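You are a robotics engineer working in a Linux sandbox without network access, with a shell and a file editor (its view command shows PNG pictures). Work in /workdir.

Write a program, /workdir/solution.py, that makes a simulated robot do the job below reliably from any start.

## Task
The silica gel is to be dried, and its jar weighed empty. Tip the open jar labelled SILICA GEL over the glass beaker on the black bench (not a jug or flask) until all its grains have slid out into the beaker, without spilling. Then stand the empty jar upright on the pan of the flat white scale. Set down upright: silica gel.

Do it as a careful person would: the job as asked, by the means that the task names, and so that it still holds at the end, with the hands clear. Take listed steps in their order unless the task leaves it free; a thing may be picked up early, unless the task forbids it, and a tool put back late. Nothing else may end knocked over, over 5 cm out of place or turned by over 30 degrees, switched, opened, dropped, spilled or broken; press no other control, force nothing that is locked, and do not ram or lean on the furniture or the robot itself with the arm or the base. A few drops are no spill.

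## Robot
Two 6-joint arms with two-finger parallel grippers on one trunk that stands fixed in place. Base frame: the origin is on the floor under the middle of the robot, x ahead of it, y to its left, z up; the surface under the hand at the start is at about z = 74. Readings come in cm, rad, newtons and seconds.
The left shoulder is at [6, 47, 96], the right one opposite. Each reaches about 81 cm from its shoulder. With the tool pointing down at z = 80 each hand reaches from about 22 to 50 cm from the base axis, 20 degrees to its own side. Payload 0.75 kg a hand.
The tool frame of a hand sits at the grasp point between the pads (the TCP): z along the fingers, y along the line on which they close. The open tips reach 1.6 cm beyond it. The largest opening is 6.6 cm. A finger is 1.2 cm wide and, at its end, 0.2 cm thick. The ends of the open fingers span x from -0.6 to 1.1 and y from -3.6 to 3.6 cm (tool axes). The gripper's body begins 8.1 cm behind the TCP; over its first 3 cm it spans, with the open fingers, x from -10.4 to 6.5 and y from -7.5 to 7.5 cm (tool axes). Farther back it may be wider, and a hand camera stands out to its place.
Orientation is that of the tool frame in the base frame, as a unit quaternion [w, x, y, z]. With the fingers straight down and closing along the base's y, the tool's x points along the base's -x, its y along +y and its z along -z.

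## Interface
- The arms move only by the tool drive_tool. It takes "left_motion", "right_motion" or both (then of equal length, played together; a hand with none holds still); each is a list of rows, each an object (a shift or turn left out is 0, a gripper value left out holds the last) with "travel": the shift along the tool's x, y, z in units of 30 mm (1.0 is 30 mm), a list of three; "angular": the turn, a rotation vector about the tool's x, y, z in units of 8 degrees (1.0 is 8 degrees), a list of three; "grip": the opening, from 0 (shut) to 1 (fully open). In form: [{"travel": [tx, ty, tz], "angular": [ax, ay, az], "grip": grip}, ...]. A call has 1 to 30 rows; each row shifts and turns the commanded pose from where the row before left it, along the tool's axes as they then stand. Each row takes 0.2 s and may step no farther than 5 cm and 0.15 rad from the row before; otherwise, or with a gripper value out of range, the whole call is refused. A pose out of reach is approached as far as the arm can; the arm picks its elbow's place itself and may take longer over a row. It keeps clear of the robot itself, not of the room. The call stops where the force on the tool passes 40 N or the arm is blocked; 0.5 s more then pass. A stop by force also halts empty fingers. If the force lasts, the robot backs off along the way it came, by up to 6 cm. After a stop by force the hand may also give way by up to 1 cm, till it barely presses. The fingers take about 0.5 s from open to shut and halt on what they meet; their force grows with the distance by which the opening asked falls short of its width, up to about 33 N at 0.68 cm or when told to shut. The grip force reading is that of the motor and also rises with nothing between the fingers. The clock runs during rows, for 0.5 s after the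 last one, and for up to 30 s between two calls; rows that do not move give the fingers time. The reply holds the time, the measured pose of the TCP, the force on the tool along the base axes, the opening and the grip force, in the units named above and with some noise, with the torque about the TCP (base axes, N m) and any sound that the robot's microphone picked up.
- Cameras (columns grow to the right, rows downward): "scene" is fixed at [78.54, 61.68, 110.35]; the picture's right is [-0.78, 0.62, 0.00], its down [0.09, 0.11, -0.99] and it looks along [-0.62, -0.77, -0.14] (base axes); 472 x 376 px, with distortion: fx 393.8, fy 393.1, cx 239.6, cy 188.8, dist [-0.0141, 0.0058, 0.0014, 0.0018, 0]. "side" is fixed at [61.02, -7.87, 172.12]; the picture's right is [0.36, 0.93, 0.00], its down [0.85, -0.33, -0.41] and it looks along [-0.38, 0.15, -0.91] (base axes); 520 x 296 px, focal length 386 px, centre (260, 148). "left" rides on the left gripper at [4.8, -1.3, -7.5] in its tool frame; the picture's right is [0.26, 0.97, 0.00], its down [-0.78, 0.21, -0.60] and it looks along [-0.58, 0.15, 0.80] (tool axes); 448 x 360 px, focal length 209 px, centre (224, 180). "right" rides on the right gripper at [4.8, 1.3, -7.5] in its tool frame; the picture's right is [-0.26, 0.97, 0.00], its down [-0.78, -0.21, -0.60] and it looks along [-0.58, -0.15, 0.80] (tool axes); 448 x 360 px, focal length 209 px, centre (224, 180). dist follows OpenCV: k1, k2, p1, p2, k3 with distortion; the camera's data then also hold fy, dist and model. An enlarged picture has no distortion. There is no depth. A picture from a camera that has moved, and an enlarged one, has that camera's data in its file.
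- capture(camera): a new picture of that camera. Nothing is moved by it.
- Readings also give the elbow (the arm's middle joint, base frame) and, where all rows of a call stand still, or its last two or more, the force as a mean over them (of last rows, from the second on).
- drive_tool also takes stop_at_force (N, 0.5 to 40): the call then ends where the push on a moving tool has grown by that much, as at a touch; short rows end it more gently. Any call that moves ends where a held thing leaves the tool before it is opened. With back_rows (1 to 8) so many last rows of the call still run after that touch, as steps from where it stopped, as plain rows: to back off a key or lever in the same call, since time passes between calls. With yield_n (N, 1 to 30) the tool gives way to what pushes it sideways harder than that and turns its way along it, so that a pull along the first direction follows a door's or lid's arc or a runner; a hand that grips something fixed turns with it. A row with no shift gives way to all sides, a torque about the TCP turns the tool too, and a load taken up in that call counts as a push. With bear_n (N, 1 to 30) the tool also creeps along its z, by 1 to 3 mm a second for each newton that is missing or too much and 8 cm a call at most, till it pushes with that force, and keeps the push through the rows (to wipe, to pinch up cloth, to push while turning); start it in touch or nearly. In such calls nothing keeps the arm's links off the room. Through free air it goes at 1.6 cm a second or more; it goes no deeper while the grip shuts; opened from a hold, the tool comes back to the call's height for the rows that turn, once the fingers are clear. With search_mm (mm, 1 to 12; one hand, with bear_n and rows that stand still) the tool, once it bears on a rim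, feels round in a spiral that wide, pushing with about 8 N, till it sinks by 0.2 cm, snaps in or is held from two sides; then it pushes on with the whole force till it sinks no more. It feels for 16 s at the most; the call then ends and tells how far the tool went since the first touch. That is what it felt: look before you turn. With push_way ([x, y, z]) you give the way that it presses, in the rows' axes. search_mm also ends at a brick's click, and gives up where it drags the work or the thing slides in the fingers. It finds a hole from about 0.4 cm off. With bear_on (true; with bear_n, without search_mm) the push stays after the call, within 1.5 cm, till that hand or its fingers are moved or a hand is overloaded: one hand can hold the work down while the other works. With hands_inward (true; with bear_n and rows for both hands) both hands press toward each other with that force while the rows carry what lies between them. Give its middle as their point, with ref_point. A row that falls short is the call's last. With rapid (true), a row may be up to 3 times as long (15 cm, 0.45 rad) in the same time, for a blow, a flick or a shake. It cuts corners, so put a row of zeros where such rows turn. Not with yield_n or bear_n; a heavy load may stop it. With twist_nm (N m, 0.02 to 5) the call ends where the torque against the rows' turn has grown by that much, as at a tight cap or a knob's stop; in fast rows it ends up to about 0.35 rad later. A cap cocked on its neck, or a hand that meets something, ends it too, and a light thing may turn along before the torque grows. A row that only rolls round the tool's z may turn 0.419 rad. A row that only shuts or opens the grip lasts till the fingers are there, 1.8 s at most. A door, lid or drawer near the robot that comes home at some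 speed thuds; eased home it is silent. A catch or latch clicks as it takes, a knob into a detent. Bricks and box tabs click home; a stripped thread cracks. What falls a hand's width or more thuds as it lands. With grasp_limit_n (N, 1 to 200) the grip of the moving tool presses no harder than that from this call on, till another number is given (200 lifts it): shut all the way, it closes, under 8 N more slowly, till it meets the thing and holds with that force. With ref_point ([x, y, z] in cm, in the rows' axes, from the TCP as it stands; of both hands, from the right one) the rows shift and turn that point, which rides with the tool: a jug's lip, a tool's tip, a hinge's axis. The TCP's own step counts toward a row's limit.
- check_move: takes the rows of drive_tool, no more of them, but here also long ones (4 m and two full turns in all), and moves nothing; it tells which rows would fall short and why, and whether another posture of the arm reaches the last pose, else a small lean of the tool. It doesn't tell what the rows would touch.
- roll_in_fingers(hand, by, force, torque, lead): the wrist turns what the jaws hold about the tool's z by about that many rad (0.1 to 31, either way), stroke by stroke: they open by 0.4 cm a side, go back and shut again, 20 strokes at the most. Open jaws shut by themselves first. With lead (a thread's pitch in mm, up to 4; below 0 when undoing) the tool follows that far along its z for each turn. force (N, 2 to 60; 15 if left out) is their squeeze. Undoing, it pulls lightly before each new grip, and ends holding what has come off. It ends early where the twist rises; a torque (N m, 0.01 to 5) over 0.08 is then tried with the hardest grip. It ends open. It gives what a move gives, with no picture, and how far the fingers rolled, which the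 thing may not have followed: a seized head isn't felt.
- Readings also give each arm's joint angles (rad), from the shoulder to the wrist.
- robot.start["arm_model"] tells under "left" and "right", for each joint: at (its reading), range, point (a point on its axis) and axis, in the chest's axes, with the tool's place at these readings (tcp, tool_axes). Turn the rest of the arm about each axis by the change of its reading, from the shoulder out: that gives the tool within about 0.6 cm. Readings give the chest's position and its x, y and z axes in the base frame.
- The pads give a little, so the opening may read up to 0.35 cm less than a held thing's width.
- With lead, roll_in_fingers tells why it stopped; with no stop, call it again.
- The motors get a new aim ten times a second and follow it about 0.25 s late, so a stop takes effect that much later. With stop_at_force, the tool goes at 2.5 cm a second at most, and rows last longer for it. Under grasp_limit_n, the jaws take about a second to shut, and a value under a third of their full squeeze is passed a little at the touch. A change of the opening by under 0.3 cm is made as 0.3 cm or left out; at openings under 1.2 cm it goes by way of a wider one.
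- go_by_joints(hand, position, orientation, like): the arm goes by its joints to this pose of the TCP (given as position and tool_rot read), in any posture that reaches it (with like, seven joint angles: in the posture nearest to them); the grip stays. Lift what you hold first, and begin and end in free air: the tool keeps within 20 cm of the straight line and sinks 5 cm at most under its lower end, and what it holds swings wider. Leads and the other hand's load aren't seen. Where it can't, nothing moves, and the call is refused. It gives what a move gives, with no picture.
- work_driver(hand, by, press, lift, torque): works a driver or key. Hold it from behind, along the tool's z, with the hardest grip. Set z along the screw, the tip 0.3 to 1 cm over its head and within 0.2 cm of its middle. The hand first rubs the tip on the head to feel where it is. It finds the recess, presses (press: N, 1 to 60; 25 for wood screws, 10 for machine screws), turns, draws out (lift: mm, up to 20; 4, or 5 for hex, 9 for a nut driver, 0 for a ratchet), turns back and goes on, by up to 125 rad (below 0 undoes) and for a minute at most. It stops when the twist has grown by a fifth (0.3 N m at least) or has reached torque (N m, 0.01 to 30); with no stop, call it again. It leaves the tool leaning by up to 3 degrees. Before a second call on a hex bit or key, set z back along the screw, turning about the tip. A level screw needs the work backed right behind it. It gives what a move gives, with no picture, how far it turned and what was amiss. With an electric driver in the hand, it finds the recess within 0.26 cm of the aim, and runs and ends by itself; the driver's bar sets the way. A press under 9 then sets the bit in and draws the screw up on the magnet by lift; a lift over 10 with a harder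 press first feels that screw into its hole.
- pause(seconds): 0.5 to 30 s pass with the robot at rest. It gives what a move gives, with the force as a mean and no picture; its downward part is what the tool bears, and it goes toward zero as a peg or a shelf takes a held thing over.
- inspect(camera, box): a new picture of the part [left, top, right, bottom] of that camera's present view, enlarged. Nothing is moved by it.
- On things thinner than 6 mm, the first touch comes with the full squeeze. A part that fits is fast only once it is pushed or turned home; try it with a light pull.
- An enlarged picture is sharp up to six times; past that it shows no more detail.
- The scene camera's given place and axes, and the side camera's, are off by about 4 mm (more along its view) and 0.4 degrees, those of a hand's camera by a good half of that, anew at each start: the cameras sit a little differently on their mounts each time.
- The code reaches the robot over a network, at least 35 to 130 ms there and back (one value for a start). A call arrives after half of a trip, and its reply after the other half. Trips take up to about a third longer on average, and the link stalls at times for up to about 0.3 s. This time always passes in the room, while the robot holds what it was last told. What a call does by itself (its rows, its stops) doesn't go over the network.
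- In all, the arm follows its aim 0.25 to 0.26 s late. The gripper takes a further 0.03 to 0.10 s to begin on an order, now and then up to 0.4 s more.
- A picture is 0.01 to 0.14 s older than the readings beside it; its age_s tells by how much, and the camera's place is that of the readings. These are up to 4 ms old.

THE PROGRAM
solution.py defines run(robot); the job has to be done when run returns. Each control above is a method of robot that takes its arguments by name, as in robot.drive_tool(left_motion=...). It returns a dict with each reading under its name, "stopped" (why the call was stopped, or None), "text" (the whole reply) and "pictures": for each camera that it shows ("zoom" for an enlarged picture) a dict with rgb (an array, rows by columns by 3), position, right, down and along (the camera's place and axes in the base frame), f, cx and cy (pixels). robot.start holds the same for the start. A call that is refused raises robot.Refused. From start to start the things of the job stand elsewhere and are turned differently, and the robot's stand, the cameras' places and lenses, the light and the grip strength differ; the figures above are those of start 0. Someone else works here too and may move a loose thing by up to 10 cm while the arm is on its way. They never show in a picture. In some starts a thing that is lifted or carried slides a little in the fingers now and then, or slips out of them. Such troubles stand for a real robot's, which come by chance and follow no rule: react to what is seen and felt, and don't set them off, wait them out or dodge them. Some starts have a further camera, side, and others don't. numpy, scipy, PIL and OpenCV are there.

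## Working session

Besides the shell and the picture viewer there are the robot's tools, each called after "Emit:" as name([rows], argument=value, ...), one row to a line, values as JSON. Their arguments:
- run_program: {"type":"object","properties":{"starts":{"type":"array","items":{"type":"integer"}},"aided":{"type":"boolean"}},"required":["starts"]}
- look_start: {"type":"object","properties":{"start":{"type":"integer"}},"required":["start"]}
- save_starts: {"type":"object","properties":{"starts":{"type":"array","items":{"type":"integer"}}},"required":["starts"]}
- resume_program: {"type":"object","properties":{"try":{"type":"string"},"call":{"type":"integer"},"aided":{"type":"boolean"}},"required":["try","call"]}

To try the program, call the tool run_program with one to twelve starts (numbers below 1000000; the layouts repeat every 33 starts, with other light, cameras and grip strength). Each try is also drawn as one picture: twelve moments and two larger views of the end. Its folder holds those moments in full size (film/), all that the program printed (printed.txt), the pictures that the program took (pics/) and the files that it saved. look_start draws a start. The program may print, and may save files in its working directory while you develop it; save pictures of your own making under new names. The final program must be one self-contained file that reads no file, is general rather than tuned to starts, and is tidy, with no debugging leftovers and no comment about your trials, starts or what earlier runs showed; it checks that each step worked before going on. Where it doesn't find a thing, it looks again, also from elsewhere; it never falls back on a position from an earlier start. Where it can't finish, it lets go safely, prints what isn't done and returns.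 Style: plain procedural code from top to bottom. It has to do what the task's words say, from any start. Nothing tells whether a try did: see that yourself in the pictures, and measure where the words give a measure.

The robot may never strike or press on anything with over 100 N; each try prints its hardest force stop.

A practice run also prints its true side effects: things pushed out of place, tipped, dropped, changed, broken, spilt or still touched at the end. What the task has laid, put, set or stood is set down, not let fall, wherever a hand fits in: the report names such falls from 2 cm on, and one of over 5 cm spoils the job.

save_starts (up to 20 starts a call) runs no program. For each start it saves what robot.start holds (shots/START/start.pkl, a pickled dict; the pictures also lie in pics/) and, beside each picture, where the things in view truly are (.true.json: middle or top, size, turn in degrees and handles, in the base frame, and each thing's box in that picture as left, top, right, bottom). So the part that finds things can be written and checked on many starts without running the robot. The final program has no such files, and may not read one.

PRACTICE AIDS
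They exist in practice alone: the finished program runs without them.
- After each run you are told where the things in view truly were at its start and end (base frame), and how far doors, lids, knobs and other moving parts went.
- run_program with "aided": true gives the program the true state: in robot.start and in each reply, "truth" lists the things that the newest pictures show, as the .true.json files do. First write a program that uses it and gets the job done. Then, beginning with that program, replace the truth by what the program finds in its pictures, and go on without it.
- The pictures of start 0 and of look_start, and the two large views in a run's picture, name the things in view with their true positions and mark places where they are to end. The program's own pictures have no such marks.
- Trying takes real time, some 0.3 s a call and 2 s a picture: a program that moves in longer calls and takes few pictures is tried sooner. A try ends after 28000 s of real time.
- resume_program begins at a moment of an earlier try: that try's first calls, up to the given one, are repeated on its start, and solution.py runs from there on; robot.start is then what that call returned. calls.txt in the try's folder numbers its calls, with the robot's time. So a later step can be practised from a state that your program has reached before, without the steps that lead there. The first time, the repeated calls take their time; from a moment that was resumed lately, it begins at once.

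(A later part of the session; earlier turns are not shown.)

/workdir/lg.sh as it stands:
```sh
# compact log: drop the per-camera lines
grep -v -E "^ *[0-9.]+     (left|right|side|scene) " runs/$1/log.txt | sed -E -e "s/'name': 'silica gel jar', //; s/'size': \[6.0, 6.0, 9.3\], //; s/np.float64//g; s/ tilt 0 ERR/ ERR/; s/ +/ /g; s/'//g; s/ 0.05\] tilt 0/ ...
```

Emit:
run_program(starts=[22,25,26,30,32,1,14,28], aided=true)

```text
start 22: the program ran to its end; ended at 192 s after 284 calls; force stops 0; side effects: none; picture: runs/025_start22/film.png
truly, at the start (base frame, cm): silica gel jar middle [47.4, 0.8, 78.6], turned -85.0 degrees; lab beaker middle [43.8, 18.5, 78.7], turned 138.0 degrees; bench scale pan top [32.3, -17.0, 75.8], turned -90.0 degrees; bench scale middle [30.5, -17.0, 74.9], turned -90.0 degrees; bench scale tare button middle [21.9, -22.5, 75.9], slid to -0.0 (shut 0.0, open 0.2); lab thermometer middle [21.0, 30.0, 74.5], turned -90.0 degrees; soapy water tray middle [47.8, -20.0, 76.1], turned -90.0 degrees
truly, at the end (base frame, cm): silica gel jar middle [32.5, -17.1, 80.4], turned -129.0 degrees; lab beaker middle [43.8, 18.5, 78.7], turned 138.0 degrees; bench scale pan top [32.3, -17.0, 75.8], turned -90.0 degrees; front organiser lid middle [59.7, 47.7, 89.6], turned to -0.0 degrees (shut 0.0, open 100.0); measuring jug middle [54.0, -45.0, 81.2], turned -70.0 degrees; bench scale tare button middle [21.9, -22.5, 75.9], slid to -0.0 (shut 0.0, open 0.2); lab thermometer middle [21.0, 30.0, 74.5], turned -90.0 degrees; lid middle [49.0, 56.0, 82.9], turned -90.0 degrees; bench scale middle [30.5, -17.0, 74.9], turned -90.0 degrees; water jug middle [28.5, -64.5, 84.5], turned -140.0 degrees; soapy water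 tray middle [47.8, -20.0, 76.1], turned -90.0 degrees; second organiser lid middle [65.4, 47.7, 89.6], turned to -0.0 degrees (shut 0.0, open 100.0); slit foam collar middle [66.5, -18.7, 90.7]; silica sand jar middle [49.0, 56.0, 78.6], turned -90.0 degrees; foam pad middle [66.2, -18.4, 88.2]; ultrasonic cleaner lid middle [66.2, -19.6, 86.7], turned to -0.0 degrees (shut 0.0, open 100.0)
truly, parts that move: bench scale tare button slides from 0 (shut) to 2 (open) mm: -0 at the start, -0 to -0 on the way, -0 at the end; front organiser lid turns from 0 (shut) to 100 (open) degrees: -0 at the start, -0 to -0 on the way, -0 at the end; second organiser lid turns from 0 (shut) to 100 (open) degrees: -0 at the start, -0 to -0 on the way, -0 at the end; ultrasonic cleaner lid turns from 0 (shut) to 100 (open) degrees: -0 at the start, -0 to -0 on the way, -0 at the end; ultrasonic cleaner start key slides from 0 (shut) to 2 (open) mm: -0 at the start, -0 to -0 on the way, -0 at the end; spare valve knob turns from 0 (shut) to 180 (open) degrees: -0 at the start, -0 to -0 on the way, -0 at the end; third organiser lid turns from 0 (shut) to 100 (open) degrees: -0 at the start, -0 to -0 on the way, -0 at the end; rear organiser lid turns from 0 (shut) to 100 (open) degrees: -0 at the start, -0 to -0 on the way, -0 at the end
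SCENARIO {'reach': ('beaker', (0, 8)), 'pour': ('beaker', (-2, -2)), 'away': ('scale', (-3, -8))}
Done: the gel is poured and the jar stands on the scale.

start 25: the program ran to its end; ended at 197 s after 269 calls; force stops 0; side effects: none; picture: runs/025_start25/film.png
truly, at the start (base frame, cm): silica gel jar middle [43.0, 5.3, 78.6], turned 107.0 degrees; lab beaker middle [43.1, 16.8, 78.7], turned 48.0 degrees; bench scale pan top [32.3, -17.0, 75.8], turned -90.0 degrees; bench scale middle [30.5, -17.0, 74.9], turned -90.0 degrees; bench scale tare button middle [21.9, -22.5, 75.9], slid to -0.0 (shut 0.0, open 0.2); lab thermometer middle [21.0, 30.0, 74.5], turned -90.0 degrees; soapy water tray middle [47.8, -20.0, 76.1], turned -90.0 degrees; slit foam collar middle [66.5, -18.6, 90.7]; foam pad middle [66.2, -18.4, 88.2]
truly, at the end (base frame, cm): silica gel jar middle [33.0, -17.2, 80.4], turned 28.0 degrees; lab beaker middle [43.1, 16.8, 78.7], turned 48.0 degrees; bench scale pan top [32.3, -17.0, 75.8], turned -90.0 degrees; front organiser lid middle [59.7, 47.7, 89.6], turned to -0.0 degrees (shut 0.0, open 100.0); measuring jug middle [54.0, -45.0, 81.2], turned -70.0 degrees; bench scale tare button middle [21.9, -22.5, 75.9], slid to -0.0 (shut 0.0, open 0.2); lid middle [49.0, 56.0, 82.9], turned -90.0 degrees; lab thermometer middle [21.0, 30.0, 74.5], turned -90.0 degrees; bench scale middle [30.5, -17.0, 74.9], turned -90.0 degrees; water jug middle [28.5, -64.5, 84.5], turned -140.0 degrees; second organiser lid middle [65.4, 47.7, 89.6], turned to -0.0 degrees (shut 0.0, open 100.0); soapy water tray middle [47.8, -20.0, 76.1], turned -90.0 degrees; slit foam collar middle [66.5, -18.6, 90.7]; silica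 sand jar middle [49.0, 56.0, 78.6], turned -90.0 degrees; foam pad middle [66.2, -18.4, 88.2]; ultrasonic cleaner lid middle [66.2, -19.6, 86.7], turned to -0.0 degrees (shut 0.0, open 100.0)
truly, parts that move: bench scale tare button slides from 0 (shut) to 2 (open) mm: -0 at the start, -0 to -0 on the way, -0 at the end; front organiser lid turns from 0 (shut) to 100 (open) degrees: -0 at the start, -0 to -0 on the way, -0 at the end; second organiser lid turns from 0 (shut) to 100 (open) degrees: -0 at the start, -0 to -0 on the way, -0 at the end; ultrasonic cleaner lid turns from 0 (shut) to 100 (open) degrees: -0 at the start, -0 to -0 on the way, -0 at the end; third organiser lid turns from 0 (shut) to 100 (open) degrees: -0 at the start, -0 to -0 on the way, -0 at the end; ultrasonic cleaner start key slides from 0 (shut) to 2 (open) mm: -0 at the start, -0 to -0 on the way, -0 at the end; spare valve knob turns from 0 (shut) to 180 (open) degrees: -0 at the start, -0 to -0 on the way, -0 at the end; rear organiser lid turns from 0 (shut) to 100 (open) degrees: -0 at the start, -0 to -0 on the way, -0 at the end
SCENARIO {'lift': ('neck', 3.8), 'unchecked': (None, 0), 'view': ('jar', (-5, -7))}
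Done: the gel is poured and the jar stands on the scale.

start 26: the program ran to its end; ended at 189 s after 294 calls; force stops 0; side effects: none; picture: runs/025_start26/film.png
truly, at the start (base frame, cm): silica gel jar middle [52.7, 6.9, 78.6], turned -107.0 degrees; lab beaker middle [49.2, 29.7, 78.7], turned -24.0 degrees; bench scale pan top [37.3, -12.0, 75.8], turned -90.0 degrees; bench scale middle [35.5, -12.0, 74.9], turned -90.0 degrees; bench scale tare button middle [26.9, -17.5, 75.9], slid to -0.0 (shut 0.0, open 0.2); lab thermometer middle [26.0, 35.0, 74.5], turned -90.0 degrees; soapy water tray middle [52.8, -15.0, 76.1], turned -90.0 degrees
truly, at the end (base frame, cm): silica gel jar middle [37.6, -12.0, 80.4], turned -127.0 degrees; lab beaker middle [49.2, 29.7, 78.7], turned -24.0 degrees; bench scale pan top [37.3, -12.0, 75.8], turned -90.0 degrees; lab thermometer middle [26.0, 35.0, 74.5], turned -90.0 degrees; water jug middle [33.5, -59.5, 84.5], turned -140.0 degrees; bench scale tare button middle [26.9, -17.5, 75.9], slid to -0.0 (shut 0.0, open 0.2); measuring jug middle [59.0, -40.0, 81.2], turned -70.0 degrees; bench scale middle [35.5, -12.0, 74.9], turned -90.0 degrees; front organiser lid middle [64.7, 52.7, 89.6], turned to -0.0 degrees (shut 0.0, open 100.0); lid middle [54.0, 61.0, 82.9], turned -90.0 degrees; wash bottle middle [54.1, -57.1, 84.5], turned -50.0 degrees; soapy water tray middle [52.8, -15.0, 76.1], turned -90.0 degrees
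truly, parts that move: bench scale tare button slides from 0 (shut) to 2 (open) mm: -0 at the start, -0 to -0 on the way, -0 at the end; front organiser lid turns from 0 (shut) to 100 (open) degrees: -0 at the start, -0 to -0 on the way, -0 at the end; second organiser lid turns from 0 (shut) to 100 (open) degrees: -0 at the start, -0 to -0 on the way, -0 at the end; third organiser lid turns from 0 (shut) to 100 (open) degrees: -0 at the start, -0 to -0 on the way, -0 at the end; ultrasonic cleaner start key slides from 0 (shut) to 2 (open) mm: -0 at the start, -0 to -0 on the way, -0 at the end; ultrasonic cleaner lid turns from 0 (shut) to 100 (open) degrees: -0 at the start, -0 to -0 on the way, -0 at the end; spare valve knob turns from 0 (shut) to 180 (open) degrees: -0 at the start, -0 to -0 on the way, -0 at the end; rear organiser lid turns from 0 (shut) to 100 (open) degrees: -0 at the start, -0 to -0 on the way, -0 at the end
SCENARIO {'lift': ('neck', 3.3), 'hover': ('beaker', (-4, -8))}
The jar sits badly in the fingers and is put back.
Done: the gel is poured and the jar stands on the scale.

start 30: the program ran to its end; ended at 180 s after 257 calls; force stops 0; side effects: none; picture: runs/025_start30/film.png
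truly, at the start (base frame, cm): silica gel jar middle [44.7, 0.4, 78.6], turned -102.0 degrees; lab beaker middle [45.3, 19.8, 78.7], turned 159.0 degrees; bench scale pan top [32.3, -17.0, 75.8], turned -90.0 degrees; bench scale middle [30.5, -17.0, 74.9], turned -90.0 degrees; bench scale tare button middle [21.9, -22.5, 75.9], slid to -0.0 (shut 0.0, open 0.2); lab thermometer middle [21.0, 30.0, 74.5], turned -90.0 degrees; soapy water tray middle [47.8, -20.0, 76.1], turned -90.0 degrees; slit foam collar middle [66.5, -18.7, 90.7]; foam pad middle [66.2, -18.4, 88.2]
truly, at the end (base frame, cm): silica gel jar middle [32.3, -16.9, 80.4], turned -142.0 degrees; lab beaker middle [45.3, 19.8, 78.7], turned 159.0 degrees; bench scale pan top [32.3, -17.0, 75.8], turned -90.0 degrees; front organiser lid middle [59.7, 47.7, 89.6], turned to -0.0 degrees (shut 0.0, open 100.0); measuring jug middle [54.0, -45.0, 81.2], turned -70.0 degrees; bench scale tare button middle [21.9, -22.5, 75.9], slid to -0.0 (shut 0.0, open 0.2); lid middle [49.0, 56.0, 82.9], turned -90.0 degrees; lab thermometer middle [21.0, 30.0, 74.5], turned -90.0 degrees; bench scale middle [30.5, -17.0, 74.9], turned -90.0 degrees; water jug middle [28.5, -64.5, 84.5], turned -140.0 degrees; soapy water tray middle [47.8, -20.0, 76.1], turned -90.0 degrees; second organiser lid middle [65.4, 47.7, 89.6], turned to -0.0 degrees (shut 0.0, open 100.0); slit foam collar middle [66.5, -18.7, 90.7]; silica sand jar middle [49.0, 56.0, 78.6], turned -90.0 degrees; foam pad middle [66.2, -18.4, 88.2]; ultrasonic cleaner lid middle [66.2, -19.6, 86.7], turned to -0.0 degrees (shut 0.0, open 100.0)
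truly, parts that move: bench scale tare button slides from 0 (shut) to 2 (open) mm: -0 at the start, -0 to -0 on the way, -0 at the end; front organiser lid turns from 0 (shut) to 100 (open) degrees: -0 at the start, -0 to -0 on the way, -0 at the end; second organiser lid turns from 0 (shut) to 100 (open) degrees: -0 at the start, -0 to -0 on the way, -0 at the end; ultrasonic cleaner lid turns from 0 (shut) to 100 (open) degrees: -0 at the start, -0 to -0 on the way, -0 at the end; third organiser lid turns from 0 (shut) to 100 (open) degrees: -0 at the start, -0 to -0 on the way, -0 at the end; ultrasonic cleaner start key slides from 0 (shut) to 2 (open) mm: -0 at the start, -0 to -0 on the way, -0 at the end; spare valve knob turns from 0 (shut) to 180 (open) degrees: -0 at the start, -0 to -0 on the way, -0 at the end; rear organiser lid turns from 0 (shut) to 100 (open) degrees: -0 at the start, -0 to -0 on the way, -0 at the end
SCENARIO {'lift': ('neck', 2.7), 'pour': ('beaker', (5, 3))}
The jar has slipped out of the fingers.
Done: the gel is poured and the jar stands on the scale.

start 32: the program ran to its end; ended at 182 s after 235 calls; force stops 0; side effects: none; picture: runs/025_start32/film.png
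truly, at the start (base frame, cm): silica gel jar middle [43.6, 11.3, 78.6], turned 152.0 degrees; lab beaker middle [44.3, 33.9, 78.7], turned 17.0 degrees; bench scale pan top [32.3, -12.0, 75.8], turned -90.0 degrees; bench scale middle [30.5, -12.0, 74.9], turned -90.0 degrees; bench scale tare button middle [21.9, -17.5, 75.9], slid to -0.0 (shut 0.0, open 0.2); lab thermometer middle [21.0, 35.0, 74.5], turned -90.0 degrees; soapy water tray middle [47.8, -15.0, 76.1], turned -90.0 degrees; front organiser lid middle [59.7, 52.7, 89.6], turned to -0.0 degrees (shut 0.0, open 100.0); marker pen middle [55.5, 27.5, 74.9], turned -82.0 degrees; slit foam collar middle [66.5, -13.7, 90.7]; foam pad middle [66.2, -13.4, 88.2]; second organiser lid middle [65.4, 52.7, 89.6], turned to -0.0 degrees (shut 0.0, open 100.0); ultrasonic cleaner lid middle [66.2, -14.6, 86.7], turned to -0.0 degrees (shut 0.0, open 100.0); lid middle [49.0, 61.0, 82.9], turned -90.0 degrees; ultrasonic cleaner start key middle [65.4, -4.3, 81.5], slid to -0.0 (shut 0.0, open 0.2)
truly, at the end (base frame, cm): silica gel jar middle [32.6, -12.6, 80.4], turned 129.0 degrees; lab beaker middle [44.3, 33.9, 78.7], turned 17.0 degrees; bench scale pan top [32.3, -12.0, 75.8], turned -90.0 degrees; measuring jug middle [54.0, -40.0, 81.2], turned -70.0 degrees; water jug middle [28.5, -59.5, 84.5], turned -140.0 degrees; lab thermometer middle [21.0, 35.0, 74.5], turned -90.0 degrees; front organiser lid middle [59.7, 52.7, 89.6], turned to -0.0 degrees (shut 0.0, open 100.0); bench scale tare button middle [21.9, -17.5, 75.9], slid to -0.0 (shut 0.0, open 0.2); wash bottle middle [49.0, -57.1, 84.5], turned -50.0 degrees; bench scale middle [30.5, -12.0, 74.9], turned -90.0 degrees; lid middle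 [49.0, 61.0, 82.9], turned -90.0 degrees; soapy water tray middle [47.8, -15.0, 76.1], turned -90.0 degrees; marker pen middle [55.5, 27.5, 74.9], turned -82.0 degrees; second organiser lid middle [65.4, 52.7, 89.6], turned to -0.0 degrees (shut 0.0, open 100.0); slit foam collar middle [66.5, -13.7, 90.7]
truly, parts that move: bench scale tare button slides from 0 (shut) to 2 (open) mm: -0 at the start, -0 to -0 on the way, -0 at the end; front organiser lid turns from 0 (shut) to 100 (open) degrees: -0 at the start, -0 to -0 on the way, -0 at the end; second organiser lid turns from 0 (shut) to 100 (open) degrees: -0 at the start, -0 to -0 on the way, -0 at the end; ultrasonic cleaner lid turns from 0 (shut) to 100 (open) degrees: -0 at the start, -0 to -0 on the way, -0 at the end; ultrasonic cleaner start key slides from 0 (shut) to 2 (open) mm: -0 at the start, -0 to -0 on the way, -0 at the end; third organiser lid turns from 0 (shut) to 100 (open) degrees: -0 at the start, -0 to -0 on the way, -0 at the end; spare valve knob turns from 0 (shut) to 180 (open) degrees: -0 at the start, -0 to -0 on the way, -0 at the end; rear organiser lid turns from 0 (shut) to 100 (open) degrees: -0 at the start, -0 to -0 on the way, -0 at the end
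SCENARIO {'lift': ('neck', 4.3), 'hide': ['side'], 'away': ('scale', (5, 7))}
The jar sits badly in the fingers and is put back.
Done: the gel is poured and the jar stands on the scale.

start 1: the program ran to its end; ended at 350 s after 443 calls; force stops 0; side effects: none; picture: runs/025_start1/film.png
truly, at the start (base frame, cm): silica gel jar middle [43.0, 4.1, 78.6], turned 105.0 degrees; lab beaker middle [45.7, 13.7, 78.7], turned -103.0 degrees; bench scale pan top [32.3, -17.0, 75.8], turned -90.0 degrees; bench scale middle [30.5, -17.0, 74.9], turned -90.0 degrees; bench scale tare button middle [21.9, -22.5, 75.9], slid to -0.0 (shut 0.0, open 0.2); soapy water tray middle [47.8, -20.0, 76.1], turned -90.0 degrees; lab thermometer middle [21.0, 30.0, 74.5], turned -90.0 degrees; slit foam collar middle [66.5, -18.7, 90.7]; foam pad middle [66.2, -18.4, 88.2]
truly, at the end (base frame, cm): silica gel jar middle [32.3, -15.9, 80.4], turned 178.0 degrees; lab beaker middle [45.7, 13.7, 78.7], turned -103.0 degrees; bench scale pan top [32.3, -17.0, 75.8], turned -90.0 degrees; front organiser lid middle [59.7, 47.7, 89.6], turned to -0.0 degrees (shut 0.0, open 100.0); measuring jug middle [54.0, -45.0, 81.2], turned -70.0 degrees; bench scale tare button middle [21.9, -22.5, 75.9], slid to -0.0 (shut 0.0, open 0.2); lab thermometer middle [21.0, 30.0, 74.5], turned -90.0 degrees; lid middle [49.0, 56.0, 82.9], turned -90.0 degrees; bench scale middle [30.5, -17.0, 74.9], turned -90.0 degrees; soapy water tray middle [47.8, -20.0, 76.1], turned -90.0 degrees; second organiser lid middle [65.4, 47.7, 89.6], turned to -0.0 degrees (shut 0.0, open 100.0); slit foam collar middle [66.5, -18.7, 90.7]; silica sand jar middle [49.0, 56.0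, 78.6], turned -90.0 degrees; foam pad middle [66.2, -18.4, 88.2]; ultrasonic cleaner lid middle [66.2, -19.6, 86.7], turned to -0.0 degrees (shut 0.0, open 100.0); marker pen middle [55.5, 22.5, 74.9], turned -82.0 degrees
truly, parts that move: bench scale tare button slides from 0 (shut) to 2 (open) mm: -0 at the start, -0 to -0 on the way, -0 at the end; front organiser lid turns from 0 (shut) to 100 (open) degrees: -0 at the start, -0 to -0 on the way, -0 at the end; second organiser lid turns from 0 (shut) to 100 (open) degrees: -0 at the start, -0 to -0 on the way, -0 at the end; ultrasonic cleaner lid turns from 0 (shut) to 100 (open) degrees: -0 at the start, -0 to -0 on the way, -0 at the end; ultrasonic cleaner start key slides from 0 (shut) to 2 (open) mm: -0 at the start, -0 to -0 on the way, -0 at the end; spare valve knob turns from 0 (shut) to 180 (open) degrees: -0 at the start, -0 to -0 on the way, -0 at the end
SCENARIO {'reach': ('jar', (2.5, 0)), 'hover': ('beaker', (3, 7)), 'hide': ['side'], 'away': ('beaker', (-3, -6))}
The jar sits badly in the fingers and is put back.
The jar sits badly in the fingers and is put back.
The jar sits badly in the fingers and is put back.
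Done: the gel is poured and the jar stands on the scale.

start 14: the program crashed; ended at 565 s after 642 calls; force stops 0; side effects: gel jar is still touched; picture: runs/025_start14/film.png
truly, at the start (base frame, cm): silica gel jar middle [48.2, -11.8, 78.6], turned -110.0 degrees; lab beaker middle [43.1, 23.9, 78.7], turned 99.0 degrees; bench scale pan top [32.3, -22.0, 75.8], turned -90.0 degrees; bench scale middle [30.5, -22.0, 74.9], turned -90.0 degrees; bench scale tare button middle [21.9, -27.5, 75.9], slid to -0.0 (shut 0.0, open 0.2); lab thermometer middle [21.0, 25.0, 74.5], turned -90.0 degrees; soapy water tray middle [47.8, -25.0, 76.1], turned -90.0 degrees; marker pen middle [55.5, 17.5, 74.9], turned -82.0 degrees; slit foam collar middle [66.5, -23.7, 90.7]
truly, at the end (base frame, cm): silica gel jar middle [30.4, -16.3, 96.5], turned -108.0 degrees; lab beaker middle [43.1, 23.9, 78.7], turned 99.0 degrees; bench scale pan top [32.3, -22.0, 75.8], turned -90.0 degrees; bench scale middle [30.5, -22.0, 74.9], turned -90.0 degrees; bench scale tare button middle [21.9, -27.5, 75.9], slid to -0.0 (shut 0.0, open 0.2); soapy water tray middle [47.8, -25.0, 76.1], turned -90.0 degrees; slit foam collar middle [66.5, -23.7, 90.7]; foam pad middle [66.2, -23.4, 88.2]; ultrasonic cleaner lid middle [66.2, -24.6, 86.7], turned to -0.0 degrees (shut 0.0, open 100.0); ultrasonic cleaner start key middle [65.4, -14.3, 81.5], slid to -0.0 (shut 0.0, open 0.2); measuring jug middle [54.0, -50.0, 81.2], turned -70.0 degrees; ultrasonic cleaner middle [67.1, -24.4, 80.2], turned -92.0 degrees; water jug middle [28.5, -69.5, 84.5], turned -140.0 degrees; spare lead plug middle [68.4, -10.8, 74.8], turned -90.0 degrees
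truly, parts that move: bench scale tare button slides from 0 (shut) to 2 (open) mm: -0 at the start, -0 to -0 on the way, -0 at the end; front organiser lid turns from 0 (shut) to 100 (open) degrees: -0 at the start, -0 to -0 on the way, -0 at the end; second organiser lid turns from 0 (shut) to 100 (open) degrees: -0 at the start, -0 to -0 on the way, -0 at the end; third organiser lid turns from 0 (shut) to 100 (open) degrees: -0 at the start, -0 to -0 on the way, -0 at the end; ultrasonic cleaner lid turns from 0 (shut) to 100 (open) degrees: -0 at the start, -0 to -0 on the way, -0 at the end; ultrasonic cleaner start key slides from 0 (shut) to 2 (open) mm: -0 at the start, -0 to -0 on the way, -0 at the end; spare valve knob turns from 0 (shut) to 180 (open) degrees: -0 at the start, -0 to -0 on the way, -0 at the end; rear organiser lid turns from 0 (shut) to 100 (open) degrees: -0 at the start, -0 to -0 on the way, -0 at the end
SCENARIO {'lift': ('neck', 3.2), 'unchecked': (None, 0), 'hide': ['side'], 'reach': ('jar', (4, 6))}
Traceback (most recent call last):
  File "solution.py", line 266, in swing
    reply = world["robot"].go_by_joints(hand=arm["hand"], position=place.tolist(), like=np.insert(aim, 2, 0).tolist(),
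Refused: it found no way there; nothing moved

During handling of the above exception, another exception occurred:

Traceback (most recent call last):
  File "solution.py", line 1266, in run
    if arm and swing(world, arm, on_the_way(arm, world["way back"], *WAY_IN[0])):
               ~~~~~^^^^^^^^^^^^^^^^^^^^^^^^^^^^^^^^^^^^^^^^^^^^^^^^^^^^^^^^^^^^
  File "solution.py", line 270, in swing
    return glide(world, arm, [joints], 2.5, 0.12)
  File "solution.py", line 240, in glide
    reply = world["robot"].drive_tool(**{hand + "_motion": rows[first:first + 30]})
Refused: row 10 steps farther than a row can; nothing moved

start 28: the program crashed; ended at 9 s after 15 calls; force stops 0; side effects: none; picture: runs/025_start28/film.png
truly, at the start (base frame, cm): silica gel jar middle [49.2, -9.1, 78.6], turned 158.0 degrees; lab beaker middle [43.7, 2.2, 78.7], turned 93.0 degrees; bench scale pan top [32.3, -22.0, 75.8], turned -90.0 degrees; bench scale tare button middle [21.9, -27.5, 75.9], slid to -0.0 (shut 0.0, open 0.2); bench scale middle [30.5, -22.0, 74.9], turned -90.0 degrees; lab thermometer middle [21.0, 25.0, 74.5], turned -90.0 degrees; soapy water tray middle [47.8, -25.0, 76.1], turned -90.0 degrees
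truly, at the end (base frame, cm): silica gel jar middle [49.2, -9.1, 78.6], turned 158.0 degrees; lab beaker middle [43.7, 2.2, 78.7], turned 93.0 degrees; bench scale pan top [32.3, -22.0, 75.8], turned -90.0 degrees; front organiser lid middle [59.7, 42.7, 89.6], turned to -0.0 degrees (shut 0.0, open 100.0); lid middle [49.0, 51.0, 82.9], turned -90.0 degrees; bench scale tare button middle [21.9, -27.5, 75.9], slid to -0.0 (shut 0.0, open 0.2); bench scale middle [30.5, -22.0, 74.9], turned -90.0 degrees; soapy water tray middle [47.8, -25.0, 76.1], turned -90.0 degrees; measuring jug middle [54.0, -50.0, 81.2], turned -70.0 degrees; lab thermometer middle [21.0, 25.0, 74.5], turned -90.0 degrees; second organiser lid middle [65.4, 42.7, 89.6], turned to -0.0 degrees (shut 0.0, open 100.0); silica sand jar middle [49.0, 51.0, 78.6], turned -90.0 degrees; slit foam collar middle [66.5, -23.7, 90.7]; foam pad middle [66.2, -23.4, 88.2]; ultrasonic cleaner lid middle [66.2, -24.6, 86.7], turned to -0.0 degrees (shut 0.0, open 100.0); water jug middle [28.5, -69.5, 84.5], turned -140.0 degrees
truly, parts that move: bench scale tare button slides from 0 (shut) to 2 (open) mm: -0 at the start, -0 to -0 on the way, -0 at the end; front organiser lid turns from 0 (shut) to 100 (open) degrees: -0 at the start, -0 to -0 on the way, -0 at the end; second organiser lid turns from 0 (shut) to 100 (open) degrees: -0 at the start, -0 to -0 on the way, -0 at the end; third organiser lid turns from 0 (shut) to 100 (open) degrees: -0 at the start, -0 to -0 on the way, -0 at the end; ultrasonic cleaner lid turns from 0 (shut) to 100 (open) degrees: -0 at the start, -0 to -0 on the way, -0 at the end
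SCENARIO {'view': ('jar', (3, 9)), 'pour': ('beaker', (0, -8)), 'hide': ['side']}
Traceback (most recent call last):
  File "solution.py", line 1262, in run
    obstacle = do_job(world)
  File "solution.py", line 1249, in do_job
    if pick(world) and not world["empty"]:
       ~~~~^^^^^^^
  File "solution.py", line 1043, in pick
    arm = way["arm"]
          ~~~^^^^^^^
TypeError: 'NoneType' object is not subscriptable
```

```bash
cd /workdir; sh lg.sh 025_start14 165 | grep -v -E "way in|= beaker [12]|^ *[0-9.]+ scale|= held -| tip " | head -70; tail -5 runs/025_start14/log.txt | cut -c1-200
```

```text
 0.0 SCENARIO {lift: (neck, 3.2), unchecked: (None, 0), hide: [side], reach: (jar, (4, 6))}
 4.5 SEARCH jar
 4.5 = jar 2.47 [ 49.4 -11.91 78.65] ERR [ 1.2 -0.11]
 4.5 SEARCH beaker
 13.7 = jar 2.59 [ 49.18 -11.99 78.65] ERR [ 0.98 -0.19]
 18.3 = jar 2.61 [ 49.04 -11.89 78.65] ERR [ 0.84 -0.09]
 18.3 = beaker 0.85 [43.95 24.09 78.75] ERR [0.85 0.19]
 18.3 FAKE reach jar (4, 6)
 18.3 grip right [ 26. -25.] 1.5 False offsets [-0.96 0.07 -0.52 1.44 -0.08 -0.14]
 21.8 = jar 0.0 [53.04 -5.89 78.65] ERR [4.84 5.91]
 21.8 SEARCH jar
 21.8 = jar 2.5 [ 49. -11.87 78.65] ERR [ 0.8 -0.07]
 28.9 = jar 2.62 [ 48.98 -11.92 78.65] ERR [ 0.78 -0.12]
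 28.9 = beaker 0.84 [43.86 24.07 78.75] ERR [0.76 0.17]
 28.9 grip left [ 26. -15.] 5.27 True offsets [-0.92 0.21 -0.69 1.52 0.08 -0.05]
 35.6 = jar 2.69 [ 48.93 -11.95 78.65] ERR [ 0.73 -0.15]
 35.6 = beaker 0.85 [43.8 24.03 78.75] ERR [0.7 0.13]
 39.0 = jar 2.69 [ 48.91 -11.96 78.65] ERR [ 0.71 -0.16]
 39.0 = beaker 0.85 [43.77 24.02 78.75] ERR [0.67 0.12]
 46.6 gap 5.7 {centre: [48.1, -11.8, 78.7], yaw: -110.0, tilt: 0, foot_top_z: [74.0, 83.3]}
 46.6 FAKE lift neck 3.2
 50.8 gap 5.73
 54.4 FAKE unchecked None 0
 57.1 = held 2.61 [45.67 27.03 93.48] tilt 3 ERR [ 0.57 -0.17 0.18] tilt 3 in hand [-1.95 -0.04 -0.52] [28.95 -0.41]
 65.2 = held 1.87 [43.02 17.71 90.31] tilt 92 ERR [ 0.62 -0.09 0.01] tilt 93 in hand [-1.63 -0.03 -0.51] [31.02 0.03]
 73.6 = held 2.64 [45.63 26.96 92.52] tilt 6 ERR [ 0.63 -0.14 0.12] tilt 3 in hand [-1.64 -0.03 -0.47] [32.1 0.47]
 73.6 = held 2.64 [45.62 26.97 92.44] tilt 6 ERR [ 0.62 -0.13 0.04] tilt 3 in hand [-1.59 -0.03 -0.45] [32.3 0.68]
 78.0 goal {place: array([48., 14., 74.]), pitch: (0.5636848970415523), foot: array([ 4.92, -0.12, 3.66]), lean: (0.0), swerve: (1.3962634015954636), merit: (1.46)}
 78.0 refused
 82.3 = beaker 0.84 [43.7 24.05 78.75] ERR [0.6 0.15]
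 85.4 down 9.0 [-0.3 0.02 -0.27] [-0.1, -1.9, 3.7] [82.0, 91.8] 4
 85.4 = held 1.83 [46.74 13.17 86.97] tilt 2 ERR [ 0.64 -0.03 0.07] tilt 4 in hand [-0.43 -0.01 -0.99] [30.39 0.4 ]
 88.0 down 8.25 [-0.06 0.02 -0.31] [-11.3, 16.3, 2.5] [81.8, 91.4] 2
 89.1 down 7.5 [-0.05 0. 0.03] [1.1, -2.0, 4.2] [81.4, 90.9] 2
 90.1 down 6.75 [-0.03 0.01 -0.15] [0.6, -3.4, 3.4] [80.5, 90.0] 2
 91.1 down 6.0 [-0.11 0.09 -0.04] [1.5, -3.2, 3.5] [79.8, 89.3] 2
 91.1 = held 1.82 [47.76 14.03 84.68] tilt 1 ERR [ 0.56 -0.07 0.08] tilt 2 in hand [-0.46 -0.02 -1.12] [29.82 0.11]
 93.4 down 5.25 [ 0.01 -0.14 0.09] [-7.6, 9.4, 4.1] [79.2, 88.6] 1
 94.6 down 4.5 [-0.08 0.16 -0.2 ] [1.6, -2.8, 4.1] [78.2, 87.6] 1
 95.6 down 3.75 [ 0.09 -0.08 0.15] [-10.1, 15.3, 4.3] [77.7, 87.2] 1
 96.8 down 3.0 [-0.07 0.18 -0.07] [0.8, -3.2, 4.3] [76.8, 86.2] 1
 96.8 = held 1.86 [47.67 13.96 81.37] tilt 2 ERR [ 0.37 -0.24 -0.13] tilt 1 in hand [-0.11 -0.03 -1.22] [28.37 -0.04]
 98.8 down 2.25 [-0.11 -0.01 0.07] [-9.2, 17.3, 4.5] [76.4, 85.8] 0
 99.8 down 1.5 [-0.03 -0.11 0.01] [-9.3, 13.9, 5.6] [75.6, 85.0] 0
101.1 down 0.75 [-0.1 0.02 -0.13] [0.8, -3.2, 3.7] [74.7, 84.0] 1
102.1 down 0.0 [ 0.12 -0.3 0.08] [-11.2, 16.2, 6.8] [74.2, 83.5] 0
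103.3 down -0.75 [ 0.11 -0.23 0.52] [-7.0, 11.4, 12.3] [74.0, 83.3] 0
104.3 down -1.5 [ 0.37 -0.4 1.35] [-10.5, 11.4, 14.9] [74.0, 83.3] 0
107.4 open [ 0.09 -0.15 -0.01] {centre: [48.2, 13.6, 78.6], yaw: -5.0, tilt: 0, foot_top_z: [74.0, 83.3]}
111.8 left {centre: [48.1, 13.6, 78.6], yaw: -6.0, tilt: 0, foot_top_z: [74.0, 83.3]}
116.0 = jar 2.34 [48.52 13.53 78.65] ERR [ 0.42 -0.07]
121.1 = jar 2.66 [48.54 13.53 78.65] ERR [ 0.44 -0.07]
121.1 grip left [26. 65.] 5.12 True offsets [-0.8 -0.14 -0.35 1.7 0.33 0.31]
128.4 = jar 2.68 [48.52 13.52 78.65] ERR [ 0.42 -0.08]
128.4 = beaker 0.84 [43.59 24.02 78.75] ERR [0.49 0.12]
131.8 = jar 2.73 [48.5 13.52 78.65] ERR [ 0.4 -0.08]
131.8 = beaker 0.84 [43.57 24.02 78.75] ERR [0.47 0.12]
139.4 gap 5.68 {centre: [48.2, 13.4, 78.7], yaw: -7.0, tilt: 0, foot_top_z: [74.0, 83.4]}
143.2 = held 2.67 [43.05 10.96 93.87] tilt 1 ERR [ 0.35 -0.14 0.07] tilt 1 in hand [-3.09 -0.02 -1.54] [26.12 0.25]
147.9 = held 2.7 [45.12 27.01 94.72] tilt 1 ERR [ 0.32 -0.09 0.12] tilt 1 in hand [-3.11 0.02 -1.56] [27.04 0.55]
157.0 = held 1.87 [42.44 18.35 90.1 ] tilt 92 ERR [ 0.34 -0.15 0. ] tilt 92 in hand [-2.79 0.03 -1.73] [26.32 0.65]
157.0 = beaker 0.85 [43.58 23.99 78.75] ERR [0.48 0.09]
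161.9 = held 1.92 [43.45 19.35 89.67] tilt 110 ERR [ 0.35 -0.05 -0.03] tilt 110 in hand [-2.8 0.04 -1.78] [26.09 0.71]
161.9 = beaker 0.81 [43.59 23.99 78.75] ERR [0.49 0.09]
167.0 = held 1.88 [43.96 20.54 90.31] tilt 130 ERR [ 0.36 -0.06 0.11] tilt 129 in hand [-2.77 0.02 -1.75] [25.68 0.63]
191.9 = held 2.7 [45. 27.35 94.19] tilt 1 ERR [ 0.5 -0.05 0.09] tilt 1 in hand [-3.09 -0. -1.76] [27.5 0.67]
194.7 grain area 0.0
194.7 = held 2.71 [46.94 32.01 94.15] tilt 1 ERR [ 0.44 -0.09 0.15] tilt 1 in hand [-3.12 -0.01 -1.75] [27.62 0.7 ]
194.7 goal {place: array([ 33.3, -22. , 75.8]), pitch: (0.48212088591649915), foot: array([ 3.7 , -0.1 , 1.82]), lean: (0.0), swerve: (-0.0), merit: (1.7)}
201.3 down 9.0 [ 0.36 0.21 -0.02] [-9.6, 26.3, 2.2] [85.0, 94.7] 2
557.4 down 2.25 [0.19 0.   0.12] [-4.9, 18.8, 6.4] [78.0, 87.5] 1
558.4 down 1.5 [ 0.17 -0.    0.21] [-5.1, 13.5, 5.8] [77.3, 87.0] 3
559.4 down 0.75 [0.18 0.03 0.01] [-7.2, 23.8, 7.6] [76.4, 85.9] 2
560.5 down 0.0 [0.2  0.02 0.13] [-5.2, 23.9, 9.4] [75.7, 85.3] 1
564.8 refused
```

```bash
cd /workdir; sh lg.sh 025_start14 195 | awk '$1>194 && $1<250' | cut -c1-190; grep -n "" runs/025_start14/calls.txt | tail -4 | cut -c1-400
```

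```text
194.7 grain area 0.0
194.7 = held 2.71 [46.94 32.01 94.15] tilt 1 ERR [ 0.44 -0.09 0.15] tilt 1 in hand [-3.12 -0.01 -1.75] [27.62 0.7 ]
194.7 goal {place: array([ 33.3, -22. , 75.8]), pitch: (0.48212088591649915), foot: array([ 3.7 , -0.1 , 1.82]), lean: (0.0), swerve: (-0.0), merit: (1.7)}
198.2 scale [ 31. -22.] 0.0 0.72 true [30.5, -22.0, 74.9]
198.2 = beaker 1.48 [43.59 23.97 78.75] ERR [0.49 0.07]
201.3 down 9.0 [ 0.36 0.21 -0.02] [-9.6, 26.3, 2.2] [85.0, 94.7] 2
201.3 = held 2.74 [ 33.73 -21.48 89.79] tilt 2 ERR [ 0.63 -0.18 -0.01] tilt 2 in hand [-2.99 0.06 -2.03] [27.36 0.86]
203.7 down 8.25 [ 0.23 -0.11 0.01] [-9.5, 27.0, 2.6] [83.9, 93.5] 2
204.8 down 7.5 [ 0.15 -0.18 0.48] [3.0, -4.5, 4.0] [83.7, 93.2] 2
206.0 down 6.75 [-0.22 -0.05 0.1 ] [1.5, -4.5, 4.4] [82.7, 92.1] 1
207.0 down 6.0 [-0.02 -0.02 0.09] [-0.5, 1.4, 5.2] [81.7, 91.3] 2
207.0 = held 2.73 [ 33.38 -21.95 86.34] tilt 3 ERR [ 0.58 -0.15 -0.16] tilt 2 in hand [-2.7 0.09 -1.92] [26.97 0.91]
208.9 down 5.25 [0.11 0.05 0.06] [-8.9, 20.1, 4.9] [81.1, 90.7] 2
209.9 down 4.5 [ 0.08 -0.01 0.38] [-1.2, 7.4, 5.6] [80.7, 90.4] 2
211.0 down 3.75 [ 0.07 0.1 -0.11] [-6.1, 21.3, 6.5] [79.5, 89.2] 2
212.1 down 3.0 [-0.04 0.08 -0.1 ] [-4.3, 20.6, 6.4] [78.8, 88.5] 2
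212.1 = held 2.71 [ 33.27 -21.88 83.59] tilt 3 ERR [ 0.67 -0.08 -0.01] tilt 2 in hand [-2.89 0.09 -2.06] [26.95 1.04]
214.4 down 2.25 [-0.14 0.11 -0.17] [-5.6, 20.8, 7.1] [77.8, 87.4] 2
215.4 down 1.5 [ 0. 0.09 -0.14] [-5.9, 18.4, 6.9] [77.1, 86.7] 2
216.4 down 0.75 [-0.01 0.1 0.05] [-5.8, 17.9, 7.5] [76.4, 86.0] 3
217.4 down 0.0 [-0.03 0.16 0.07] [-8.0, 23.0, 8.0] [75.7, 85.4] 2
221.5 = held 2.46 [ 31.28 -16.28 94.87] tilt 3 ERR [ 0.48 -0.18 -0.03] tilt 3 in hand [-2.78 0.1 -2.06] [27.17 1.12]
221.5 goal {place: array([ 33.3, -22. , 75.8]), pitch: (0.47412979074088835), foot: array([ 4.07, -0.05, 1.46]), lean: (0.0), swerve: (-0.0), merit: (1.7)}
223.8 scale [ 31.5 -22. ] 0.0 0.72 true [30.5, -22.0, 74.9]
223.8 = beaker 1.46 [43.59 24.02 78.75] ERR [0.49 0.12]
227.2 down 9.0 [0.23 0.18 0.21] [-8.3, 27.0, 2.0] [85.1, 94.4] 0
227.2 = held 2.76 [ 33.65 -21.83 89.7 ] ERR [ 0.65 -0.13 -0.1 ] tilt 0 in hand [-2.84 0.1 -2.02] [27.01 1.11]
229.4 down 8.25 [-0.06 -0.28 0.54] [-6.9, 16.9, 3.9] [84.4, 94.2] 4
231.1 down 7.5 [-0.06 0.22 -0.68] [1.0, -4.9, 4.3] [82.5, 92.3] 3
232.1 down 6.75 [ 0.04 0.05 -0.23] [-7.3, 25.2, 4.4] [82.3, 91.9] 2
233.1 down 6.0 [ 0.1 -0.03 0.34] [-1.8, 1.2, 4.5] [82.0, 91.6] 2
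233.1 = held 2.72 [ 33.5 -21.98 86.68] tilt 2 ERR [ 0.6 -0.18 -0.12] tilt 2 in hand [-2.7 0.12 -1.97] [26.97 1.12]
235.3 down 5.25 [0.14 0.08 0.06] [-0.5, 4.3, 4.7] [81.2, 90.7] 2
236.1 down 4.5 [ 0.01 0.1 -0.07] [-9.0, 22.3, 6.1] [80.4, 89.9] 1
237.1 down 3.75 [0.28 0.04 0.15] [-5.0, 19.9, 6.7] [79.8, 89.1] 0
238.2 down 3.0 [-0.06 -0.01 0.13] [-7.4, 22.4, 5.7] [78.9, 88.4] 1
238.2 = held 2.68 [ 33.31 -21.97 83.65] tilt 1 ERR [ 0.71 -0.07 -0.05] tilt 1 in hand [-2.76 0.12 -2.01] [27.03 1.22]
240.5 down 2.25 [-0.13 -0.09 -0.01] [-10.7, 22.8, 6.6] [78.1, 87.6] 1
241.6 down 1.5 [ 0.04 -0.07 0.09] [-11.8, 24.3, 7.2] [77.5, 86.9] 0
242.8 down 0.75 [ 0.03 -0.08 0.17] [-11.6, 21.5, 8.9] [76.7, 86.0] 0
243.8 down 0.0 [ 0.18 -0.05 0.19] [-9.1, 18.4, 7.6] [76.0, 85.4] 0
244.8 down -0.75 [ 0.1 -0.2 0.67] [-11.3, 20.8, 11.0] [75.8, 85.2] 1
249.2 = held 2.56 [ 30.99 -16.64 96.67] tilt 1 ERR [ 0.59 -0.14 -0.03] tilt 1 in hand [-2.68 0.12 -2.01] [27.36 1.18]
249.2 goal {place: array([ 33.3, -22. , 75.8]), pitch: (0.4775358792315493), foot: array([ 4.16, -0.04, 1.53]), lean: (0.0), swerve: (-0.0), merit: (1.7)}
636:636 558.4 s drive_tool
637:637 559.4 s drive_tool
638:638 560.5 s drive_tool
639:639 564.8 s drive_tool
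```

```bash
cd /workdir; for r in 25 26 30 32; do echo == $r; sh lg.sh 025_start$r 150 | grep -v -E "way in|= beaker [12]|= jar [12]|^ *[0-9.]+ scale|= held -| tip | down [1-9]" | awk '$1>28' | head -22; done
```

```text
== 25
 29.6 = jar 3.53 [42.7 5.42 78.65] ERR [-0.3 0.12]
 37.2 gap 5.7 {centre: [43.1, 5.2, 78.7], yaw: 107.0, tilt: 0, foot_top_z: [74.0, 83.3]}
 37.2 FAKE lift neck 3.8
 42.2 gap 4.51
 46.3 FAKE unchecked None 0
 49.6 = held 3.47 [45.16 19.48 90.29] tilt 2 ERR [-0.24 -0.02 0.19] tilt 2 in hand [ 1.39 -0.01 0.49] [27.41 -0.08]
 49.6 = held 3.49 [45.13 19.52 90.26] tilt 2 ERR [-0.27 0.02 0.16] tilt 2 in hand [ 1.43 -0. 0.47] [27.31 0.03]
 54.2 goal {place: array([42.7 , 5.42, 74. ]), pitch: (0.47672076942387615), foot: array([ 8.27, -0.01, 4.01]), lean: (0.0), swerve: (0.78539816339744
 60.9 = held 3.24 [42.82 5.93 87.42] ERR [-0.28 0.13 0.02] tilt 1 in hand [1.36 0.02 0.46] [28.15 0.21]
 66.4 = held 3.13 [42.7 5.5 84.47] tilt 1 ERR [-0.2 0. -0.03] tilt 2 in hand [ 1.32 -0. 0.4 ] [29.27 0.63]
 72.0 = held 3.25 [42.57 5.6 81.36] tilt 1 ERR [-0.23 0.1 -0.04] tilt 3 in hand [1.38 0.03 0.4 ] [29.31 0.71]
 76.3 down 0.75 [-0.03 0.13 0.01] [-8.1, 13.3, 6.0] [74.6, 84.2] 3
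 77.2 down 0.0 [ 0.06 -0.01 0.1 ] [-5.6, 10.1, 6.4] [74.0, 83.5] 3
 78.2 down -0.75 [ 0.17 -0.21 0.77] [-7.6, 13.6, 12.0] [74.0, 83.5] 2
 79.9 open [ 0.05 -0.09 -0.15] {centre: [43.0, 5.1, 78.6], yaw: 90.0, tilt: 0, foot_top_z: [74.0, 83.3]}
 84.3 left {centre: [43.0, 5.1, 78.6], yaw: 90.0, tilt: 0, foot_top_z: [74.0, 83.3]}
 87.7 = jar 3.28 [42.6 5.19 78.65] ERR [-0.4 0.09]
 87.7 = beaker 3.22 [42.84 16.89 78.75] ERR [-0.26 0.09]
 92.9 = jar 3.46 [42.57 5.18 78.65] ERR [-0.43 0.08]
 92.9 = beaker 3.18 [42.8 16.9 78.75] ERR [-0.3 0.1]
 92.9 grip left [26. 45.] 5.18 True offsets [-0.96 -0.19 0.06 1.75 1.38 -2.44]
 99.9 = jar 3.46 [42.55 5.15 78.65] ERR [-0.45 0.05]
== 26
 29.7 = jar 3.7 [52.73 7.31 78.65] ERR [0.03 0.41]
 37.6 gap 5.7 {centre: [52.9, 7.1, 78.7], yaw: -107.0, tilt: 0, foot_top_z: [74.0, 83.4]}
 37.6 FAKE lift neck 3.3
 42.9 gap 5.42
 47.0 = held 3.64 [48.2 11.55 91.48] tilt 1 ERR [-0.1 0.55 0.08] tilt 2 in hand [ 0.1 0.11 -0.02] [26.96 0.1 ]
 50.5 = held 3.57 [52.66 7.35 87.59] tilt 1 ERR [ 0.06 0.55 -0.01] tilt 1 in hand [0.09 0.13 0.14] [27.64 0.36]
 56.2 = held 3.51 [52.78 7.42 84.59] tilt 1 ERR [-0.02 0.52 -0.01] tilt 1 in hand [0.05 0.17 0.16] [27.17 0.55]
 62.0 = held 3.52 [52.82 7.44 81.6 ] tilt 1 ERR [ 0.02 0.54 -0.1 ] tilt 1 in hand [-0.01 0.19 0.19] [27.76 0.33]
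 66.2 down 0.75 [ 0.04 -0.03 0.13] [-9.5, 7.7, 6.9] [74.8, 84.3] 1
 67.2 down 0.0 [ 0. 0. -0.01] [-10.5, 10.3, 6.7] [74.0, 83.4] 1
 68.1 down -0.75 [ 0.28 -0.24 0.83] [-11.5, 9.2, 11.0] [74.0, 83.5] 2
 69.8 open [ 0.26 -0.01 -0.14] {centre: [52.8, 6.6, 78.6], yaw: -106.0, tilt: 0, foot_top_z: [74.0, 83.3]}
 74.2 left {centre: [52.8, 6.6, 78.6], yaw: -106.0, tilt: 0, foot_top_z: [74.0, 83.3]}
 76.6 = jar 3.33 [52.76 7.08 78.65] ERR [-0.04 0.48]
 76.6 = beaker 3.26 [49.3 30.03 78.75] ERR [0.1 0.33]
 81.5 = jar 3.65 [52.73 7.01 78.65] ERR [-0.07 0.41]
 81.5 grip left [26. -0.] 5.32 True offsets [-0.65 -0.08 0.38 -0.02 0.84 -4.68]
 87.0 = jar 3.66 [52.73 7.01 78.65] ERR [-0.07 0.41]
 90.3 = jar 3.7 [52.72 7.02 78.65] ERR [-0.08 0.42]
 98.1 gap 5.74 {centre: [52.7, 6.5, 78.7], yaw: -107.0, tilt: 0, foot_top_z: [74.0, 83.3]}
101.9 = held 3.79 [47.93 10.77 93.58] tilt 1 ERR [-0.07 0.37 0.08] tilt 1 in hand [-3.22 -0.02 -1.54] [26.39 -0.08]
101.9 FAKE hover beaker (-4, -8)
== 30
 34.6 gap 5.78 {centre: [44.7, 0.3, 78.7], yaw: -102.0, tilt: 0, foot_top_z: [74.0, 83.3]}
 34.6 FAKE lift neck 2.7
 39.0 gap 5.82
 41.6 t 41.6 stopped in row 8 (left hand): the held thing left the tool; the commanded pose is now the measured one [stopped in row 8 (left hand): the
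 47.8 SEARCH jar
 47.8 = jar 3.06 [45.02 0.29 78.65] ERR [-0.08 0.19]
 47.8 = beaker 3.24 [45.06 20.09 78.75] ERR [-0.24 0.29]
 53.3 = jar 3.32 [45. 0.27 78.65] ERR [-0.1 0.17]
 53.3 grip left [26. 15.] 5.27 True offsets [-1.1 0.05 0.2 2.13 0.5 1.13]
 58.5 = jar 3.4 [44.97 0.29 78.65] ERR [-0.13 0.19]
 61.8 = jar 3.39 [44.96 0.3 78.65] ERR [-0.14 0.2]
 69.9 gap 5.71 {centre: [45.2, 0.1, 78.7], yaw: -105.0, tilt: 0, foot_top_z: [74.0, 83.3]}
 73.8 = held 3.62 [39.65 3.5 93.52] tilt 1 ERR [-0.15 0.2 0.02] tilt 1 in hand [-2.91 -0.01 -1.61] [26.16 0.23]
 76.9 = held 3.54 [46.7 23.14 94.59] ERR [-0.2 0.14 0.09] tilt 1 in hand [-2.97 0.01 -1.53] [26.07 0.4 ]
 76.9 FAKE pour beaker (5, 3)
 86.4 = held 2.68 [49.71 16.71 89.91] tilt 90 ERR [-0.19 0.21 0.11] tilt 90 in hand [-2.44 0.02 -1.21] [31.16 0.02]
 86.4 = beaker 0.0 [50. 23.04 78.75] ERR [4.7 3.24]
 86.4 SEARCH beaker
 96.9 = held 3.57 [47.69 22.72 94.15] tilt 7 ERR [-0.11 0.22 0.15] tilt 7 in hand [-2.39 0. -1.15] [32.47 0.02]
 99.3 = held 3.52 [47.06 22.97 94.2 ] ERR [-0.04 0.17 0.2 ] tilt 0 in hand [-2.47 0.05 -1.18] [32.69 -0.06]
108.6 = held 2.74 [44.58 13.69 89.8 ] tilt 88 ERR [-0.02 0.29 -0. ] tilt 89 in hand [-1.92 0.02 -1.06] [35.14 -0.56]
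108.6 = beaker 0.89 [45.04 20.03 78.75] ERR [-0.26 0.23]
== 32
 29.3 = beaker 0.75 [45.05 33.91 78.75] ERR [0.75 0.01]
 36.9 gap 5.68 {centre: [43.5, 11.2, 78.7], yaw: 151.0, tilt: 0, foot_top_z: [74.0, 83.3]}
 36.9 FAKE lift neck 4.3
 41.8 gap 4.32
 46.0 = held 2.53 [39.75 15.18 90.39] tilt 1 ERR [ 0.85 -0.22 -0.01] tilt 2 in hand [ 1.02 -0.05 0.53] [24.1 0.19]
 49.4 = held 2.56 [44.21 11.27 87.66] ERR [ 0.91 -0.33 -0.04] tilt 1 in hand [ 1.04 -0.08 0.61] [24.39 0.22]
 54.7 = held 1.8 [44.23 11.13 84.67] tilt 1 ERR [ 0.93 -0.37 -0.03] tilt 2 in hand [ 1. -0.1 0.66] [24. 0.25]
 59.9 = held 2.48 [44.28 11.35 81.45] ERR [ 0.88 -0.35 -0.05] tilt 1 in hand [ 1.05 -0.08 0.62] [24.66 0.23]
 64.2 down 0.75 [ 0.03 0.01 -0.13] [-7.5, 9.0, 6.9] [74.6, 84.1] 2
 65.2 down 0.0 [ 0.13 -0.05 0.03] [-6.6, 7.3, 8.5] [74.0, 83.5] 2
 66.3 down -0.75 [ 0.18 -0.15 0.63] [-3.0, 3.9, 12.4] [74.0, 83.4] 1
 67.3 down -1.5 [ 0.5 -0.5 1.52] [-7.2, 7.6, 16.9] [73.9, 83.7] 4
 70.3 open [ 0.42 -0.35 0.11] {centre: [43.6, 11.3, 78.6], yaw: 150.0, tilt: 0, foot_top_z: [74.0, 83.3]}
 74.7 left {centre: [43.6, 11.3, 78.6], yaw: 150.0, tilt: 0, foot_top_z: [74.0, 83.3]}
 81.8 grip left [26. -0.] 5.32 True offsets [-0.26 -0.13 0.07 1.45 -2.76 -0.8 ]
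 87.1 = beaker 0.75 [45.24 33.8 78.75] ERR [ 0.94 -0.1]
 89.4 = beaker 0.75 [45.24 33.8 78.75] ERR [ 0.94 -0.1]
 96.2 gap 5.68 {centre: [43.6, 11.2, 78.7], yaw: 150.0, tilt: 0, foot_top_z: [74.0, 83.3]}
100.2 = held 2.79 [40.11 15.33 94.09] tilt 1 ERR [ 0.81 -0.17 -0.01] tilt 1 in hand [-2.99 -0.04 -1.6 ] [25.7 -0.25]
102.7 = held 2.86 [45.99 36.86 94.82] tilt 1 ERR [ 0.69 -0.14 0.12] tilt 1 in hand [-2.93 0.02 -1.79] [25.71 -0.09]
111.6 = held 1.88 [45.42 27.9 89.73] tilt 92 ERR [ 0.72 -0.2 -0.07] tilt 92 in hand [-2.73 0.07 -1.67] [24.65 -0.2 ]
111.6 = beaker 0.77 [45.32 33.86 78.75] ERR [ 1.02 -0.04]
```

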